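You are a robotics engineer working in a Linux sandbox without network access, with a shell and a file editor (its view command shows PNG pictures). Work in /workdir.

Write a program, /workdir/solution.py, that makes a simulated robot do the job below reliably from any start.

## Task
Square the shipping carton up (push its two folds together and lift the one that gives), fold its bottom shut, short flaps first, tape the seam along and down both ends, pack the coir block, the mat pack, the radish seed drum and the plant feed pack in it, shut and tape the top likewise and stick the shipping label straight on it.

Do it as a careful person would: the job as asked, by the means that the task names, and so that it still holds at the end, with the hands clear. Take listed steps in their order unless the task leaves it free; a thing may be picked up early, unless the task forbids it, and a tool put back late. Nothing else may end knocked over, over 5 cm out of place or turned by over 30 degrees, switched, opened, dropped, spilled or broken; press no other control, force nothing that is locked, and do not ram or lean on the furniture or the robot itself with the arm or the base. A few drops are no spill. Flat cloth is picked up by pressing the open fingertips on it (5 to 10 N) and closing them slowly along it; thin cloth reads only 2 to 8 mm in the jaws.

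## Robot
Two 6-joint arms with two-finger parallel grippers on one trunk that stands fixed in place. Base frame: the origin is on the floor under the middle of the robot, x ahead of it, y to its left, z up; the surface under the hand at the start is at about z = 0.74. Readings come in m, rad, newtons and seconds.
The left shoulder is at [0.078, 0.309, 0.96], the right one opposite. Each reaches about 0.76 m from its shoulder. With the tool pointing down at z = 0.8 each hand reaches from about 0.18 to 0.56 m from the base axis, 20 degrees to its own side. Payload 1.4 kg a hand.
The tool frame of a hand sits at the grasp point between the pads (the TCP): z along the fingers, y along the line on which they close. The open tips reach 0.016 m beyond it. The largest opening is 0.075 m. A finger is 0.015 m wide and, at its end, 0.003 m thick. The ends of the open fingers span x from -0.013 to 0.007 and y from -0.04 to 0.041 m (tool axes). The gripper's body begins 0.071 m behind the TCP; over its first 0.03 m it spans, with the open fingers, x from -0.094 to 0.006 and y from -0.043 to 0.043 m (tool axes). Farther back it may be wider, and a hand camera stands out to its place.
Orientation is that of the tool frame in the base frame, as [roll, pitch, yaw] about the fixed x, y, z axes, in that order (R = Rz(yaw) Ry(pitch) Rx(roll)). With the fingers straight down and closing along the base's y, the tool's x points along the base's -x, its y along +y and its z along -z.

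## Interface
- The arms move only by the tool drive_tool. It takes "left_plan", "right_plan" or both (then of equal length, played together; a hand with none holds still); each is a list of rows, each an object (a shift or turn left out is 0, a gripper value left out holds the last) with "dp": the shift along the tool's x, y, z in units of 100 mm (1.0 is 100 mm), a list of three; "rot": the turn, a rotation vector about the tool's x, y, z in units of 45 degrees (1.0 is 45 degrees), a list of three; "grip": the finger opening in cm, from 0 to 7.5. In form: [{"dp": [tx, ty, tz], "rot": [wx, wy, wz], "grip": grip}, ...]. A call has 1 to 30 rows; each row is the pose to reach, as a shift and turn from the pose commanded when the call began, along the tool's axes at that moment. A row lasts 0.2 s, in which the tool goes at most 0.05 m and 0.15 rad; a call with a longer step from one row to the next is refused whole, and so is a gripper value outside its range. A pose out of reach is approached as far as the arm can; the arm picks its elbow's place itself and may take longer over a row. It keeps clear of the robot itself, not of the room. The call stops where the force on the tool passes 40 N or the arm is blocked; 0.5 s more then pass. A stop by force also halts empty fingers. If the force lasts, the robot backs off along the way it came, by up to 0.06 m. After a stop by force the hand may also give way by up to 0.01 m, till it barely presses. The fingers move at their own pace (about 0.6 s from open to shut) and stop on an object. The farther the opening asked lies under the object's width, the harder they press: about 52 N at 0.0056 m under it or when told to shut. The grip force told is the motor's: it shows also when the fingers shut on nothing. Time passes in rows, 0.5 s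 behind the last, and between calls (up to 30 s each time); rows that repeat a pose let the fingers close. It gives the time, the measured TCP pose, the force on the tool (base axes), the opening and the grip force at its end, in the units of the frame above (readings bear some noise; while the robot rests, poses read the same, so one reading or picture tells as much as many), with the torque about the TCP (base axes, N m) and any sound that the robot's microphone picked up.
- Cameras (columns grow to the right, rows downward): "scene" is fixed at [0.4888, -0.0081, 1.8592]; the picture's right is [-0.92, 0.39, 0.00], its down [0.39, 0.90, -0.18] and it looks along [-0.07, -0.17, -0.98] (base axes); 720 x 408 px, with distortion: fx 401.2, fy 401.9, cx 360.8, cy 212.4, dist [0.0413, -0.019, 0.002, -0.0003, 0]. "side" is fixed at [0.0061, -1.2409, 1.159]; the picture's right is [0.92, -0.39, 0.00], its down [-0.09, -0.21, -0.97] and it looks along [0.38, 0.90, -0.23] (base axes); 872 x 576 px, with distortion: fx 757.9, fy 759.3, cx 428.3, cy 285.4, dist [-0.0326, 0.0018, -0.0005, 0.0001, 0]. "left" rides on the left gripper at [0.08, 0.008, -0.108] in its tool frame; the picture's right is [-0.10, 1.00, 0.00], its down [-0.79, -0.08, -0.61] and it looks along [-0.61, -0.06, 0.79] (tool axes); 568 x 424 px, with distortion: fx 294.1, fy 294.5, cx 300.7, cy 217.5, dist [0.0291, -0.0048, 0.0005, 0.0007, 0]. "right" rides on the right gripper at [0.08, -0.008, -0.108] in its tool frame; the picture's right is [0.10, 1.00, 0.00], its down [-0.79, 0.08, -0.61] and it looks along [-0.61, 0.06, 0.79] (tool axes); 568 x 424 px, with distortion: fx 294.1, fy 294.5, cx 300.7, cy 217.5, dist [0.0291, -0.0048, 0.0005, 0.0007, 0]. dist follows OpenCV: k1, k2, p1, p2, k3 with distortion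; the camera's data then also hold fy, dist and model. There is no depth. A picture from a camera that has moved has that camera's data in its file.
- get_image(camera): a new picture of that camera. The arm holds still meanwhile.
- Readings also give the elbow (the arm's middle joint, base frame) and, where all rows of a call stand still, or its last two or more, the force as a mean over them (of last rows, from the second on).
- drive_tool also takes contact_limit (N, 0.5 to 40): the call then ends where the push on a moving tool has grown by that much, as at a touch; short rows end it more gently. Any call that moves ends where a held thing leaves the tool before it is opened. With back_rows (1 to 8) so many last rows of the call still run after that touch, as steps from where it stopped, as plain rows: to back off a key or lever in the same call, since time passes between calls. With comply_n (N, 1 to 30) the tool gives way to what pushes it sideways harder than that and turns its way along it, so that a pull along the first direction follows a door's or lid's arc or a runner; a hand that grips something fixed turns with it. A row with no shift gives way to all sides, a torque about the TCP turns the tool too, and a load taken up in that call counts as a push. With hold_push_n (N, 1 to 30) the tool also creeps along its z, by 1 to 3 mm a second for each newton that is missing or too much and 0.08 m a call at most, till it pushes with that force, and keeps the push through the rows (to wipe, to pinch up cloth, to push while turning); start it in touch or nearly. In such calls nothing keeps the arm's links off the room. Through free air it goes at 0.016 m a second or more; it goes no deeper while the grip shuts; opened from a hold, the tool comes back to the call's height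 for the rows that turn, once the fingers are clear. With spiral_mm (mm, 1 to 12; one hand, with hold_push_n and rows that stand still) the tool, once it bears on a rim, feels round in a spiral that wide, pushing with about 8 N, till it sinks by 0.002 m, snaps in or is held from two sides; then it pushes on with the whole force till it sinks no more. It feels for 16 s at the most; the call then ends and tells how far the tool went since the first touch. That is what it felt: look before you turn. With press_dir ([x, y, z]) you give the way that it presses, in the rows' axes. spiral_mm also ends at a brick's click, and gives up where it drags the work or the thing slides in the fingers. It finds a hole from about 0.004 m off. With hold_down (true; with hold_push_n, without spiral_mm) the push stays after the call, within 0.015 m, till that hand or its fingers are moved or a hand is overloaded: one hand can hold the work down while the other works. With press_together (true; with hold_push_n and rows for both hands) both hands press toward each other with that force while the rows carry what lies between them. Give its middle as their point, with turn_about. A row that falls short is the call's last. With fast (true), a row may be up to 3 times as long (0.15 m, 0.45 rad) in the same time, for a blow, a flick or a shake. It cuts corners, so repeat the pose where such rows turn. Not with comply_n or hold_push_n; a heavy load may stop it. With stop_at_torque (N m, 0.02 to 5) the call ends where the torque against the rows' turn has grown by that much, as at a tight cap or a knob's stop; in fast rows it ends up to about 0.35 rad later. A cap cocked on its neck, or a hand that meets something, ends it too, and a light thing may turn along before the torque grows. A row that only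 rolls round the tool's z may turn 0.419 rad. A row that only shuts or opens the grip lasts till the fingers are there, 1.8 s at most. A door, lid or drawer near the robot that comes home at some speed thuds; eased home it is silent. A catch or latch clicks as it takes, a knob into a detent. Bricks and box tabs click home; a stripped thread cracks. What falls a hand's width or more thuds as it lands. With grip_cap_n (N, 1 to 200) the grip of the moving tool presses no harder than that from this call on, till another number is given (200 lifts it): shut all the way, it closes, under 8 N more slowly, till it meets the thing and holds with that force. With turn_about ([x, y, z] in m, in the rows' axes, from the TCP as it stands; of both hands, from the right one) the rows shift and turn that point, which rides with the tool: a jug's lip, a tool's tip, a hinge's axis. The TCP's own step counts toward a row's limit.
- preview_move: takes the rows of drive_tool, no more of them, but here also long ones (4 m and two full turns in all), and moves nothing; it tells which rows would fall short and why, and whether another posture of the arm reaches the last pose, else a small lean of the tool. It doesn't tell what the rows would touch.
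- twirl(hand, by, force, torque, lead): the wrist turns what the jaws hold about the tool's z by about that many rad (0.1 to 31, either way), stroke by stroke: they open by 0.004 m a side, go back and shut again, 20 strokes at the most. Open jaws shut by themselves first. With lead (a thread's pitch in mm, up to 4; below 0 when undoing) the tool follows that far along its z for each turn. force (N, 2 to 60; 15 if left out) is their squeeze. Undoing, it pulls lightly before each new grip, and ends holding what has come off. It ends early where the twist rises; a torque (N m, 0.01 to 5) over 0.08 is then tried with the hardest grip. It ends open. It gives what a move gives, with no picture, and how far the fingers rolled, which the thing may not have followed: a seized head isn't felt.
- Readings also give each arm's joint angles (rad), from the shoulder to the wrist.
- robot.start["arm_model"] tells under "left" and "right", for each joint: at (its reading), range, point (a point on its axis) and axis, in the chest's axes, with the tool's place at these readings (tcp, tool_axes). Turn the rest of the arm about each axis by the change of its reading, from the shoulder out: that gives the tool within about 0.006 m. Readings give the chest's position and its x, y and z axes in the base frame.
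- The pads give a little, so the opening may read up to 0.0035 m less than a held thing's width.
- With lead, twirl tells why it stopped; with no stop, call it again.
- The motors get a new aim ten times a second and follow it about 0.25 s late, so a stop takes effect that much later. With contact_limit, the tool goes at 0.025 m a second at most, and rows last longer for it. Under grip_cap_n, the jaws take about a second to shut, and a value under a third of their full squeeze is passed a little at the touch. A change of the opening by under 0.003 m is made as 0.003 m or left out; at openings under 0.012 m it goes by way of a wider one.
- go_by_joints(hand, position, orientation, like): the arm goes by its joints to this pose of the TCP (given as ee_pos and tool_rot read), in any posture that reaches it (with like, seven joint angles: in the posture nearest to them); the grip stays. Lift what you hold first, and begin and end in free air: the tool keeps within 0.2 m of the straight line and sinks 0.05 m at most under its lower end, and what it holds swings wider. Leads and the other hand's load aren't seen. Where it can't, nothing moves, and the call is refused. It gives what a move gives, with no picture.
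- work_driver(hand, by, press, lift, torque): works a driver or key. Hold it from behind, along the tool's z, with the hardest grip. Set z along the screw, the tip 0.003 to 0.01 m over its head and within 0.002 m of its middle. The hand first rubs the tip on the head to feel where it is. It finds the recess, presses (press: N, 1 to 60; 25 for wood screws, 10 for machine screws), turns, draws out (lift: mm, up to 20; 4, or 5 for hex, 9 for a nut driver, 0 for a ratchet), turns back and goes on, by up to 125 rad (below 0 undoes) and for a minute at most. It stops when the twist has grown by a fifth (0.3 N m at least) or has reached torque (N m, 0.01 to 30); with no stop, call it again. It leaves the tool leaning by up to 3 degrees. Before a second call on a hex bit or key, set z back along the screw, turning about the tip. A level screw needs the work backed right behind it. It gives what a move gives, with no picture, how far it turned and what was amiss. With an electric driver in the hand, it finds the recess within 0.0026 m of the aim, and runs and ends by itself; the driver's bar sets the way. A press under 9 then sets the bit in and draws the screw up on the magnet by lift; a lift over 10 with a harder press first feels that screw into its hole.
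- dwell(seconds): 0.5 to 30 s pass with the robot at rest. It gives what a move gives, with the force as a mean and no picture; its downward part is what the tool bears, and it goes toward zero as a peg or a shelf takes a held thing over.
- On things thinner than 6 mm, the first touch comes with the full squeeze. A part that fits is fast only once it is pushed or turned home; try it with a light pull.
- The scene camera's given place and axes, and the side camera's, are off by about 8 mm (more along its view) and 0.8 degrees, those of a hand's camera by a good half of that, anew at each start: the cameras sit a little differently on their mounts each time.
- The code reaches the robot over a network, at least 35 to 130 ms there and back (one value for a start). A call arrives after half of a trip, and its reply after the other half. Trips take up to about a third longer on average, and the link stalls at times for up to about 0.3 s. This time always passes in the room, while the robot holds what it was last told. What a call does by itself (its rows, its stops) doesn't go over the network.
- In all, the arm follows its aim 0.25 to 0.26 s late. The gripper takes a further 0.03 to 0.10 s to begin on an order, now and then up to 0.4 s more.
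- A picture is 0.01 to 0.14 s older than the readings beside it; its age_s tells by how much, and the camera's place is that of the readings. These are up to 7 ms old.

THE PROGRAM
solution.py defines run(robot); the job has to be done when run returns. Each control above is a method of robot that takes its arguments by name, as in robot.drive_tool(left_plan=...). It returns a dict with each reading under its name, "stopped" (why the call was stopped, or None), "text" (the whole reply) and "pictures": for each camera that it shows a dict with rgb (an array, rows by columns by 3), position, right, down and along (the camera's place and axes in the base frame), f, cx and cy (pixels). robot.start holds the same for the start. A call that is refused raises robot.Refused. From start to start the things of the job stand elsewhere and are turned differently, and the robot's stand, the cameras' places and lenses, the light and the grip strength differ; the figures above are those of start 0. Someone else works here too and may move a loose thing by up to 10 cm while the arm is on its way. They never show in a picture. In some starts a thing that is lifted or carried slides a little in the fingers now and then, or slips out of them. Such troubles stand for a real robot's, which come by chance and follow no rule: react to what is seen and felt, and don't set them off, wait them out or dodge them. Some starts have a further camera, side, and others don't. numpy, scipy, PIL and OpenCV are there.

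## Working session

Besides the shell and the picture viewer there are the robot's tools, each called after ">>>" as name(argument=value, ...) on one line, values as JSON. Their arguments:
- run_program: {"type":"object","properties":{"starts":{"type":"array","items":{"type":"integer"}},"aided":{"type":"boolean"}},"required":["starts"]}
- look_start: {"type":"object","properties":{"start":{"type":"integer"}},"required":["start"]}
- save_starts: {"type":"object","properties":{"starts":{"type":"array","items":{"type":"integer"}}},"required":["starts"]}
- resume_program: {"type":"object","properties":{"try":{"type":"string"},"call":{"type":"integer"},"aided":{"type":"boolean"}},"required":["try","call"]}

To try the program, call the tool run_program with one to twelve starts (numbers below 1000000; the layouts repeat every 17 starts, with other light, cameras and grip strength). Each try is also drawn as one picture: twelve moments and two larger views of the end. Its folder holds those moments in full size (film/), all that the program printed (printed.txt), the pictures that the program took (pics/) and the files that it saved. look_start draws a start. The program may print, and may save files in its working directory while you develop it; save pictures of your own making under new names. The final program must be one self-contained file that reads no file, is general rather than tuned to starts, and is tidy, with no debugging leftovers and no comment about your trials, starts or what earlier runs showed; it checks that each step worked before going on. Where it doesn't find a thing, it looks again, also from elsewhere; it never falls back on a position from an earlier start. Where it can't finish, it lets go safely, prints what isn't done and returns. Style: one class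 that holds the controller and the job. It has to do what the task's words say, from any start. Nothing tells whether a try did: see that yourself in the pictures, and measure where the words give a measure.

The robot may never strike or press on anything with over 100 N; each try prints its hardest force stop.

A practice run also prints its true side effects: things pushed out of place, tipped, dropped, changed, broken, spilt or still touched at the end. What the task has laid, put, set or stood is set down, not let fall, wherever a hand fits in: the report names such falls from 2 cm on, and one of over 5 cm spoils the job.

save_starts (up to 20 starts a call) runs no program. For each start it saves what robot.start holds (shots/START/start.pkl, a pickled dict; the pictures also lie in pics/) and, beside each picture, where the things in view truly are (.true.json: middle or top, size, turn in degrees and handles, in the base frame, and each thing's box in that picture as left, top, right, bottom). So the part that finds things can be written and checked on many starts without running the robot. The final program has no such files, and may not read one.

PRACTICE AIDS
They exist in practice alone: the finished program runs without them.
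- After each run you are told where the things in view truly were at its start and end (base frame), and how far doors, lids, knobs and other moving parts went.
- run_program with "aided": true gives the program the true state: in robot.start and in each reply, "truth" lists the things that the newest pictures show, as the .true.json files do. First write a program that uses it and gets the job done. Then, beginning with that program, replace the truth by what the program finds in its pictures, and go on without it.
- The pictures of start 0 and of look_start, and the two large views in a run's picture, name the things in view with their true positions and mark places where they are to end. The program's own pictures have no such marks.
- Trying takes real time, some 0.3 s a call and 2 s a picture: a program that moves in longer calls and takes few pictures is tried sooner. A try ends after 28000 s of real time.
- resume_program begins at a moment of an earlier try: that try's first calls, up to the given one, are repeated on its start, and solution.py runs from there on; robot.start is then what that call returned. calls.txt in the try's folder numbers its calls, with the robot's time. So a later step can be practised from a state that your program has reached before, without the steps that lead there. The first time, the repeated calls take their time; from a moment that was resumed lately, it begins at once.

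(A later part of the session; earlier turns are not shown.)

```bash
cd /workdir && cat src/60_carton.py src/70_tape.py
```

```text
    # ------------------------------------------------------------ squaring and turning the carton

    def slide(self, name, goal, offsets):
        """Presses fingertips on a thing and slides it to a goal. The offsets are theirs from its origin, halfway."""
        thing, parts, runs = self.things[name], vec(0, 0, 0.25, 0.5, 0.75, 1, 1), {}
        turn = wrap(heading(goal.R[:, 0]) - heading(thing.R[:, 0]))
        places = thing.p + parts[:, None] * (goal.p - thing.p)
        for hand, offset in offsets.items():
            tips = places + rot(Z, (parts - 0.5) * turn) @ offset + vec(0.035, 0, 0, 0, 0, 0, 0.035)[:, None] * Z
            outward, tilt = heading(tips - arm_foot(hand)), np.arange(0, 86, 5)
            R = leaning(outward, tilt[:, None], outward)
            runs[hand] = self.rate(hand, tips - R @ TIP, R, 0.0, ((tilt - 15) / 40) ** 2, ("table",), (name, "arm"), spare=0.15)[0].ways
        self.travel(**{hand: run[0]._replace(grip=0.0) for hand, run in runs.items()})
        self.confirm(name, *runs)
        self.move(0.05, **{hand: [run[1], run[1]._replace(push=-9 * Z)] for hand, run in runs.items()})
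        self.move(0.06, **{hand: [b._replace(push=3 * unit(b.p - a.p) - 9 * Z) for a, b in zip(run[1:], run[2:-1])]
                           for hand, run in runs.items()})
        self.move(0.06, **{hand: run[-2:] + [self.raised(hand, run[-1], 0.03)] for hand, run in runs.items()})
        self.note(name, *[changed(thing, p=p, R=rot(Z, part * turn) @ thing.R) for p, part in zip(places, parts)])

    def square_up(self, force=26):
        """Pushes the two folds together, lifts the one that gives, and bends the creases far enough to stay square."""
        carton = self.things["carton"]
        u, yaw = carton.R[:, 0], heading(carton.R[:, 0])
        lifter, roll = "right" if yaw < 0 else "left", wrap(yaw + 90, 180)
        fold = vec(*carton.p[:2], self.table_z + CARD) - (LENGTH + WIDTH * cos(carton.angle)) / 2 * u

        def corner(angle):
            return fold + (LENGTH + WIDTH * cos(angle)) * u + WIDTH * sin(angle) * Z

        def stop(angle, push=ZERO, off=ZERO):
            return by_tip(fold - 0.003 * u + off, leaning(yaw, 30 + angle / 8, roll), 0.0, push)

        def astride(angle, push=ZERO, off=ZERO):
            """One finger lies on the back wall, the other pushes the corner."""
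            tilt = np.interp(angle, (10, 45, 110, 150), (10, 25, 28, 15))
            R, drop = leaning(yaw, -tilt, roll) @ rot(Y, -min(angle / 3, 15)), 0.06 * sin(tilt)
            beyond = max(-drop * sin(tilt) / cos(tilt), (CARD - (drop - CARD) * cos(angle)) / sin(angle))
            point = corner(angle) + (beyond - 0.03 * cos(tilt)) * u + (CARD - drop / 2) * Z - TIP_RADIUS * R[:, 2]
            return by_tip(point + off, R, 0.06, push)

        def beside(angle, push=ZERO, off=ZERO):
            R = leaning(yaw, 3, roll) @ rot(Y, -min(angle / 3, 15))
            return by_tip(corner(angle) + (0.003 + angle / 15000) * u - 0.003 * Z + off, R, 0.0, push)

        def go(speed, stops=(), lifts=(), hold=0):
            ways = {OTHER[lifter]: list(map(ease_stop, stops)), lifter: list(map(ease_lift, lifts))}
            self.move(speed, hold=hold, **{hand: some for hand, some in ways.items() if some})

        def bend(hold, angles, down=0.0):
            forces = [max(4, 0 if down else 190 / angle) * unit(fold - corner(angle)) for angle in angles]
            go(0.05, [stop(angle, -(f @ u) * u - 3 * Z) for angle, f in zip(angles, forces)],
               [hold(angle, f - down * angle / 100 * Z) for angle, f in zip(angles, forces)])

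        ease_stop = self.easer(OTHER[lifter], [stop(2, off=0.05 * Z - 0.015 * u), stop(100)], range(-25, 1, 5))
        ease_lift = self.easer(lifter, [beside(2, off=0.05 * Z + 0.015 * u), beside(85), astride(90), astride(136)], range(-15, 1, 5))
        flat, start = carton.angle < 14, max(carton.angle, 20)
        self.travel(**{OTHER[lifter]: ease_stop(stop(carton.angle, off=0.05 * Z - 0.02 * u)),
                       lifter: ease_lift(beside(2, off=0.05 * Z + 0.015 * u) if flat else astride(start, off=0.035 * (u + Z)))})
        self.confirm("carton", *SIDE)
        self.settle(*SIDE)
        go(0.05, [stop(carton.angle, -Z, -0.015 * u), stop(carton.angle, 3 * flat * u - 2 * Z)],
           [beside(1, -Z, 0.015 * u), beside(1, -3 * u - Z)] if flat else ())
        if flat:
            go(0.04, [stop(2, force * u - 3 * Z)], [beside(2, -force * u)])
            go(0.02, lifts=[beside(11, -force * u)])
            bend(beside, (20, 30, 45, 60, 75, 85))
            go(0.1, [stop(2, -2 * Z)], [beside(angle, off=off * u) for angle, off in ((75, 0), (60, 0), (45, 0), (30, 0.005), (25, 0.03))])
            go(0.1, lifts=[beside(25, off=0.03 * u + 0.06 * Z), astride(40, off=0.03 * (u + Z))], hold=2)
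        go(0.06, lifts=[astride(start + 8, off=0.018 * u), astride(start, off=0.01 * u)])
        bend(astride, np.linspace(start + 10, 100, 6), 4)
        go(0.1, [stop(60, off=0.05 * Z - 0.025 * u)])
        self.note("carton", changed(carton, angle=110, p=(fold + corner(110)) / 2))
        self.stow(OTHER[lifter], outward=35)
        go(0.05, lifts=[astride(angle, -u - 5 * Z) for angle in (112, 124, 136)], hold=2)
        go(0.06, lifts=[astride(angle, off=off * (u + Z)) for angle, off in ((130, 0), (110, 0.003), (95, 0.006), (85, 0.012), (80, 0.04))])
        self.note("carton", *[changed(carton, angle=angle, p=(fold + corner(angle)) / 2) for angle in (135, 85)])

    def carry_carton(self, end, spot, yaw):
        """Takes the carton by a long flap of one end and stands it at a spot with that end up."""
        carton = self.things["carton"]
        opening, plates = end * carton.R[:, 1], carton_plates(carton)
        points = np.vstack([lattice(plate) for plate in plates.values()])
        axis, tip = unit(np.cross(opening, Z)), np.arccos(min(opening[2], 1)) / DEG

        def plan(choice):
            (hand, wall, turn), stages = choice, []
            for raised, part, lift, sag in ((0, 0, 0, 0), (0.3, 0.1, 0.01, 5 + tip / 13), (0.65, 0.3, 0.015, 8),
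                                            (0.8, 0.6, 0.015, 5), (0.9, 1, 0.008, 5), (1, 1, -0.002, 0)):
                R = rot(Z, part * turn) @ rot(axis, raised * tip) @ carton.R
                p = vec(*carton.p[:2] + part * (spot - carton.p[:2]), self.table_z + lift - (points @ R[2]).min())
                stages.append(changed(carton, p=p, R=R, flaps=carton.flaps | {(wall, end): carton.flaps.get((wall, end), 0) - sag}))
            stages[0].flaps[wall, end] -= tip / 7
            flaps = [placed([carton_plates(stage)[wall, end]], stage.p, stage.R)[0] for stage in stages]
            slant, flip = (a[:, None] for a in grid(range(-60, 61, 10), (0, 180)))
            flaps, beyond = flaps[:1] + flaps + flaps[-1:], [0.035] + [-0.015] * len(stages) + [0.03]
            R = np.array([flap.axes for flap in flaps]) @ rot(Z, slant) @ rot(X, 90 * end) @ rot(Z, flip)
            p = np.array([flap.centre + end * (FLAP / 2 + more) * flap.axes[:, 1] for flap, more in zip(flaps, beyond)])
            return changed(self.rate(hand, p, R, 0.04, (slant[:, 0] / 50) ** 2 + abs(turn) / 180, ignore=("carton", "arm"))[0],
                           hand=hand, stages=stages)

        best = cheapest(plan, product(SIDE, [wall for wall in LONG if carton.R[2] @ plates[wall].centre > -0.03],
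                                      wrap(yaw - heading(carton.R[:, 0]) + vec(0, 180))))
        hand, (before, first, *ways, after) = best.hand, best.ways
        self.make_way(OTHER[hand], best.balls)
        self.travel(**{hand: before._replace(grip=0.04)})
        self.confirm("carton", hand)
        self.move(0.06, **{hand: first})
        self.set_grip(hand, 0)
        self.move(0.1, **{hand: ways})
        self.set_grip(hand, 0.04)
        self.note("carton", *best.stages)
        self.move(**{hand: after})

    def tumble(self, spot):
        """Squeezes the carton between its long walls and gives it a quarter turn: two fingertips drive, the left hand is the pivot."""
        carton = self.things["carton"]
        frame = rot(Z, wrap(heading(carton.R[:, 2]) - 45, 180) - 45)
        across, turns = frame[:, 1], vec(0, 0, 20, 45, 70, 90, 90)
        points = np.vstack([lattice(plate) for plate in carton_plates(carton).values()])
        lows = (rot(across, turns) @ carton.R @ points.T)[:, 2].min(1) - vec(0, 0.02, 0.02, 0.02, 0.02, 0.02, -0.002)
        middles = np.c_[carton.p[:2] + turns[:, None] / 90 * (spot - carton.p[:2]), self.table_z - lows]
        reach = (WIDTH / 2 + CARD + TIP_RADIUS) * across
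        start, first, last = (a[:, None] for a in grid(range(50, 81, 5), *[range(0, 31, 5)] * 2))
        slant = first + (last - first) * np.linspace(0, 1, len(turns)) ** 3
        R = frame @ rot(Y, start + turns) @ rot(X, -90) @ rot(Y, slant)
        drive = self.rate("right", middles - reach - R @ TIP, R, 0.06, ((slant / 15) ** 2).mean(1), ignore=("carton", "arm"))[0]
        R = frame @ leaning(*(a[:, None] + 0 * turns for a in grid(range(-90, -40, 10), range(40, 90, 10), range(0, 360, 30))))
        normal = -across @ R[:, 0]
        effort = (4 * normal[:, 1]) ** 2 + (3 * normal[:, 0] - 0.6) ** 2
        pivot = self.rate("left", middles + reach - R @ TIP, R, 0.0, effort, ignore=("carton", "arm"))[0]
        log('turn', start[drive.index], first[drive.index], last[drive.index], normal[pivot.index])

        def ways(steps, force=0.0, off=0.0):
            return {hand: [Way(way.p + off * SIDE[hand] * across, way.R, grip, -force * SIDE[hand] * across) for way in plan.ways[steps]]
                    for hand, plan, grip in (("left", pivot, 0.0), ("right", drive, 0.06))}

        self.travel(**{hand: way[0] for hand, way in ways(slice(1), off=0.025).items()})
        self.confirm("carton", *SIDE)
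        self.settle(*SIDE)
        self.move(0.04, **ways(slice(1), 10))
        self.move(0.08, **ways(slice(1, None), 10))
        self.move(0.04, **ways(slice(-1, None)))
        self.move(0.06, **ways(slice(-1, None), off=0.025))
        self.note("carton", *[changed(carton, p=p + 0.002 * Z, R=rot(across, turn) @ carton.R) for p, turn in zip(middles, turns)])

    # ------------------------------------------------------------ folding

    def lid(self):
        """The upper face of the standing carton: its middle, and axes along the seam (away), to its left and up."""
        carton = self.things["carton"]
        yaw = wrap(heading(carton.R[:, 0]) + 45, 180) - 45
        p, R = carton.p + (HEIGHT + CARD) / 2 * Z, rot(Z, yaw)
        return Record(p=p, R=R, yaw=yaw, end=1 if carton.R[2, 1] > 0 else -1, at=lambda *local: p + R @ vec(*local))

    def wall_toward(self, way):
        carton = self.things["carton"]
        return max(WALLS, key=lambda wall: way @ carton.R @ carton_plates(carton)[wall].axes[:, 2])

    def with_flap(self, wall, angle):
        carton = self.things["carton"]
        return changed(carton, flaps={**carton.flaps, (wall, self.lid().end): angle})

    def on_flap(self, wall, angle, radius=0.055, off=0.0):
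        """Where a fingertip is that touches a flap folded by angle, and the way that it pushes."""
        carton, end = self.with_flap(wall, angle), self.lid().end
        flap = placed([carton_plates(carton)[wall, end]], carton.p, carton.R)[0]
        return flap.centre + flap.axes @ vec(0, end * (radius - FLAP / 2), 0.006 + off), -flap.axes[:, 2]

    def fold_pair(self, walls, angle, deepest, force, way_at):
        """Both hands lead opposite flaps round their creases in step, pushing as hard as the card needs."""
        for stroke in range(14):
            target = min(max(angle, 1) + (22 if stroke else 11), deepest)
            ways = {hand: way_at(hand, target) for hand in SIDE}
            pushes = {hand: force * min(target / 25, 1) * self.on_flap(wall, (angle + 2 * target) / 3, 0)[1] for hand, wall in walls.items()}
            self.move(0.05, **{hand: ways[hand]._replace(push=pushes[hand]) for hand in SIDE})
            reached = []
            for hand, wall in walls.items():
                hinge, inward = self.on_flap(wall, 0, 0, -0.006)
                arm = self.on_flap(wall, target)[0] + self.pose(hand).p - ways[hand].p - hinge
                reached.append(np.arctan2(arm @ inward, arm[2]) / DEG + 6)
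            angle = np.mean(reached)
            log('   fold', round(target), np.round(reached), force)
            force = np.clip(force + np.clip((target - angle) / 10, -1, 1.5), 2, 16)
            if angle > deepest - 5:
                return
        raise Trouble("the flaps do not fold")

    def fold_flaps(self):
        """Folds the flaps on the left and right and holds them there a while, since the card springs back.

        Each flap starts between open jaws, where the outer pad pushes it without sliding.
        """
        walls = {hand: self.wall_toward(side * Y) for hand, side in SIDE.items()}
        short = walls["left"] in SHORT
        deepest, seconds = (137, 15) if short else (92, 10)
        starts = {hand: self.things["carton"].flaps.get((wall, self.lid().end), 0) for hand, wall in walls.items()}

        def plain(hand, angle, off=0.0, up=0.0):
            inward, side = heading(self.on_flap(walls[hand], 0)[1]), SIDE[hand]
            tilt = np.interp(angle, (100, 150), (18, 3)) if short else np.interp(angle, (15, 50), (18, 48))
            grip = np.interp(angle, (92, 110) if short else (40, 60), (0.04, 0)) * (up < 0.05)
            R = leaning(inward, tilt, inward + 90 * side) @ rot(Y, angle / 12 - 22)
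            apart = ZERO if short else 0.015 * min(angle / 45, 1) * rot(Z, inward - 90)[:, 0]
            return by_tip(self.on_flap(walls[hand], angle, 0.06, off - 0.003)[0] + up * Z - grip / 2 * side * R[:, 1] + apart, R, grip)

        def way_at(hand, *where):
            return eased[hand](plain(hand, *where))

        eased = {hand: self.easer(hand, [plain(hand, 0, 0.015, 0.045), plain(hand, 50), plain(hand, deepest), plain(hand, deepest / 3, 0, 0.05)],
                                  range(-25, 16, 5), range(-20, 21, 10), range(-10, 11, 5)) for hand in SIDE}
        self.travel(**{hand: way_at(hand, start, 0.015, 0.045) for hand, start in starts.items()})
        self.confirm("carton", *SIDE)
        self.move(0.06, **{hand: way_at(hand, start, 0.015) for hand, start in starts.items()})
        self.fold_pair(walls, min(starts.values()), deepest, 4.5 if short else 6.5, way_at)
        self.wait(seconds)
        self.move(0.08, **{hand: [way_at(hand, 0.7 * deepest)._replace(grip=0.0), way_at(hand, deepest / 3, 0, 0.05)] for hand in SIDE})
        for wall in walls.values():
            self.things["carton"] = changed(self.with_flap(wall, 0.6 * deepest), angle=88)

    def hold_flaps(self):
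        """The left hand presses both long flaps down, one finger on each."""
        lid, carton = self.lid(), self.things["carton"]
        walls = [self.wall_toward(side * lid.R[:, 1]) for side in (1, -1)]
        start = min(np.mean([carton.flaps[wall, lid.end] for wall in walls]), 60)

        def way_at(angle, force, up=0.0):
            a, b = (self.on_flap(wall, angle, 0.058)[0] for wall in walls)
            return by_tip((a + b) / 2 - 0.03 * lid.R[:, 0] + up * Z, lid.R @ leaning(0, 25, 0), min(norm(a - b) - 0.004, 0.075), -force * Z)

        ways = [way_at(start, 0, 0.03)._replace(grip=0.075)] + [way_at(start + part * (90 - start), 20 * part) for part in np.linspace(0, 1, 4)]
        above, *ways = map(self.easer("left", ways, range(-40, 11, 5), range(-20, 21, 10), range(-10, 11, 5)), ways)
        self.travel(left=above)
        self.confirm("carton", "left")
        self.move(0.04, left=ways)
        self.things["carton"] = changed(carton, flaps=carton.flaps | {(wall, lid.end): 90 for wall in WALLS})

    # ------------------------------------------------------------ taping

    def take_gun(self, grasp):
        gun = self.things["gun"]
        self.travel(right=self.raised("right", Way(gun.p + gun.R @ grasp.p, gun.R @ grasp.R, 0.06), 0.06))
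        gun = self.confirm("gun", "right")
        way = Way(gun.p + gun.R @ grasp.p, gun.R @ grasp.R)
        self.move(0.06, right=way)
        self.grasp("right", "gun", grasp, 0.022)
        self.gun_home = self.gun_home or gun
        self.bear_gun(grasp)
        self.move(0.08, right=self.raised("right", way, 0.05))

    def bear_gun(self, grasp):
        arm = self.arms["right"]
        arm.held = np.c_[(GUN_BALLS[:, :3] - grasp.p) @ grasp.R, GUN_BALLS[:, 3]]
        arm.weight, arm.weight_at, arm.contact = 4.6, (vec(0.11, 0.015, 0) - grasp.p) @ grasp.R, (ROLLER - grasp.p) @ grasp.R

    def plain_grasp(self, *guns):
        """A grasp of the gun's handle from behind that serves at all these places."""
        tilt = np.arange(0, 66, 5)
        R = np.array([gun.R for gun in guns]) @ leaning(0, tilt[:, None], 0)
        best = self.rate("right", np.array([gun.p + 0.015 * gun.R[:, 0] for gun in guns]), R, 0.06, (tilt / 50) ** 2,
                         ("table",), ("gun", "arm", *GOODS), spare=0.2)[0]
        return Way(0.015 * X, leaning(0, tilt[best.index], 0))

    def plan_parking(self):
        """A place for the gun, clear of the work, where the hand can take it from the roller's side. It may lie there already."""
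        gun = self.things["gun"]
        self.zones.pop("gun", None)
        x, y, yaw = grid(np.arange(0.1, 0.6, 0.02), np.arange(-0.8, -0.2, 0.02), range(-40, 120, 10))
        p, R = np.vstack([gun.p, np.c_[x, y, 0 * x + gun.p[2]]]), np.vstack([[gun.R], rot(Z, yaw)])
        q, room = true_inverse(p + R @ WORKING_GRASP.p, R @ WORKING_GRASP.R, "right", self.arms["right"].error)
        keep = np.flatnonzero((room > 0.06) & (q[:, 5] > 0))
        p, R = p[keep], R[keep]
        centres, radii = p[:, None] + GUN_BALLS[:, :3] @ np.swapaxes(R, 1, 2), GUN_BALLS[:, 3]
        gap = (self.free_room(centres, ("gun", *GOODS)) - radii).min(1)
        crowd = sum((norm(centres - self.things[name].p) < 0.1).any(1) for name in GOODS if name in self.things)
        cost = 6 * np.maximum(1 - gap / 0.025, 0) ** 2 + 0.3 * crowd + 3 * norm(p - gun.p + 0.1 * (R - gun.R)[..., 0]) + 4 * (keep > 0)
        best = self.rate("right", (p + R @ WORKING_GRASP.p)[:, None], (R @ WORKING_GRASP.R)[:, None], 0.06, cost,
                         ("table",), ("gun", "carton", "arm", *GOODS))[0]
        log('   park', keep[best.index] > 0, p[best.index], heading(R[best.index, :, 0]), gap[best.index], best.room, best.gap)
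        place = changed(gun, p=p[best.index], R=R[best.index]) if keep[best.index] else gun
        self.zones["gun"] = Record(boxes=solid(place), balls=vec(*[(*at.p + 0.03 * at.R[:, 0], 0.04) for at in (gun, place)]))
        return place

    def shift_gun(self, place):
        self.take_gun(self.plain_grasp(self.things["gun"], place))
        self.put_down("right", place)

    def gun_at(self, point, lean, push=ZERO):
        """The hand's pose that has the roller's axis at a point in the lid's axes and the handle leaning ahead."""
        lid = self.lid()
        R = lid.R @ rot(Y, -lean) @ np.column_stack([-Z, X, -Y])
        return Way(lid.at(*point) - R @ (ROLLER - WORKING_GRASP.p), R @ WORKING_GRASP.R, None, lid.R @ push)

    def roller(self):
        lid, pose = self.lid(), self.pose("right")
        return (pose.p + pose.R @ self.arms["right"].contact - lid.p) @ lid.R

    def land_roller(self, start, at, force):
        """Lifts the roller and sets it down farther along its track. Pressed round a corner, the soft arm would jump off."""
        point, _, inward, lean = tape_track(at)
        self.move(0.05, right=[self.gun_at(p - 0.007 * way, leans) for p, _, way, leans in map(tape_track, np.linspace(start, at, 3))])
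        for _ in range(3):
            miss = point - self.roller()
            log('   hover', miss)
            if norm(miss - (miss @ inward) * inward) < 0.005:
                break
            self.settle("right")
        self.move(0.04, right=[self.gun_at(point + 0.004 * inward, lean), self.gun_at(point, lean, force * inward)])
        log('   landed', self.roller())

    def roll_tape(self, at, until):
        """Presses the roller along a straight part of its track, making up for the drag of the tape."""
        extra = ZERO
        for _ in range(20):
            target = min(at + np.clip((until - at) / 2, 0.013, 0.028), until)
            point, ahead, inward, lean = tape_track(target)
            self.move(0.05, right=self.gun_at(point, lean, ahead + (5 - inward[2]) * inward + extra))
            miss = point - self.roller()
            at = target - max(0, miss @ ahead - 0.004)
            extra = np.clip(extra + vec(35, 50, 70) * (miss - (miss @ inward) * inward), -4, 4)
            log('   roll', target, at, self.roller(), extra.round(1))
            if at > until - 0.001:
                return
        raise Trouble("the tape gun does not move on")

    def lift_off(self, hand, height=0.03):
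        aim = self.aim(hand)
        self.move(0.06, **{hand: [Way(aim.p, aim.R), Way(aim.p + height * Z, aim.R)]})

    def tape_seam(self):
        """Lays one strip up the far wall, along the seam and down the near wall, and cuts it by leaning the gun back."""
        lid = self.lid()
        self.travel(right=self.gun_at((0.15, 0, 0), -5))
        self.move(0.08, right=self.gun_at((0.14, 0, -0.05), -5))
        self.land_roller(-0.178, -0.17, 5)
        self.roll_tape(-0.17, -0.138)
        self.land_roller(-0.135, -0.114, 2.5)
        self.land_roller(-0.114, -0.093, 5)
        self.roll_tape(-0.093, -0.04)
        self.lift_off("left", 0.02)
        R = leaning(lid.yaw - 90, 45, lid.yaw + 90)
        ways = [by_tip(lid.at(0, 0.058, 0.03), R, 0.07), by_tip(lid.at(0, 0.058, 0.004), R, 0.07, -15 * Z)]
        above, aside = map(self.easer("left", ways, range(-10, 11, 5), range(-10, 41, 10)), ways)
        self.travel(left=above)
        self.move(0.05, left=aside)
        self.roll_tape(-0.04, 0.093)
        self.land_roller(0.096, 0.117, 2.5)
        self.land_roller(0.117, 0.14, 5)
        self.roll_tape(0.14, 0.172)
        end = tape_track(0.172)[0]
        for lean in (38, 30, 22, 14, 5, -5):
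            blade = max(0, 0.023 * cos(lean) - 0.012 * sin(lean) - ROLLER_RADIUS)
            self.move(0.05, right=self.gun_at(end - blade * X, lean, 3 * X - Z))
            if self.rehearsal or "snap" in str(self.reading.get("heard")):
                break
        self.move(0.06, right=[self.gun_at(point, lean) for point in (end, end - 0.03 * X, (-0.15, 0, 0.05))])
        self.lift_off("left")
        return True
```

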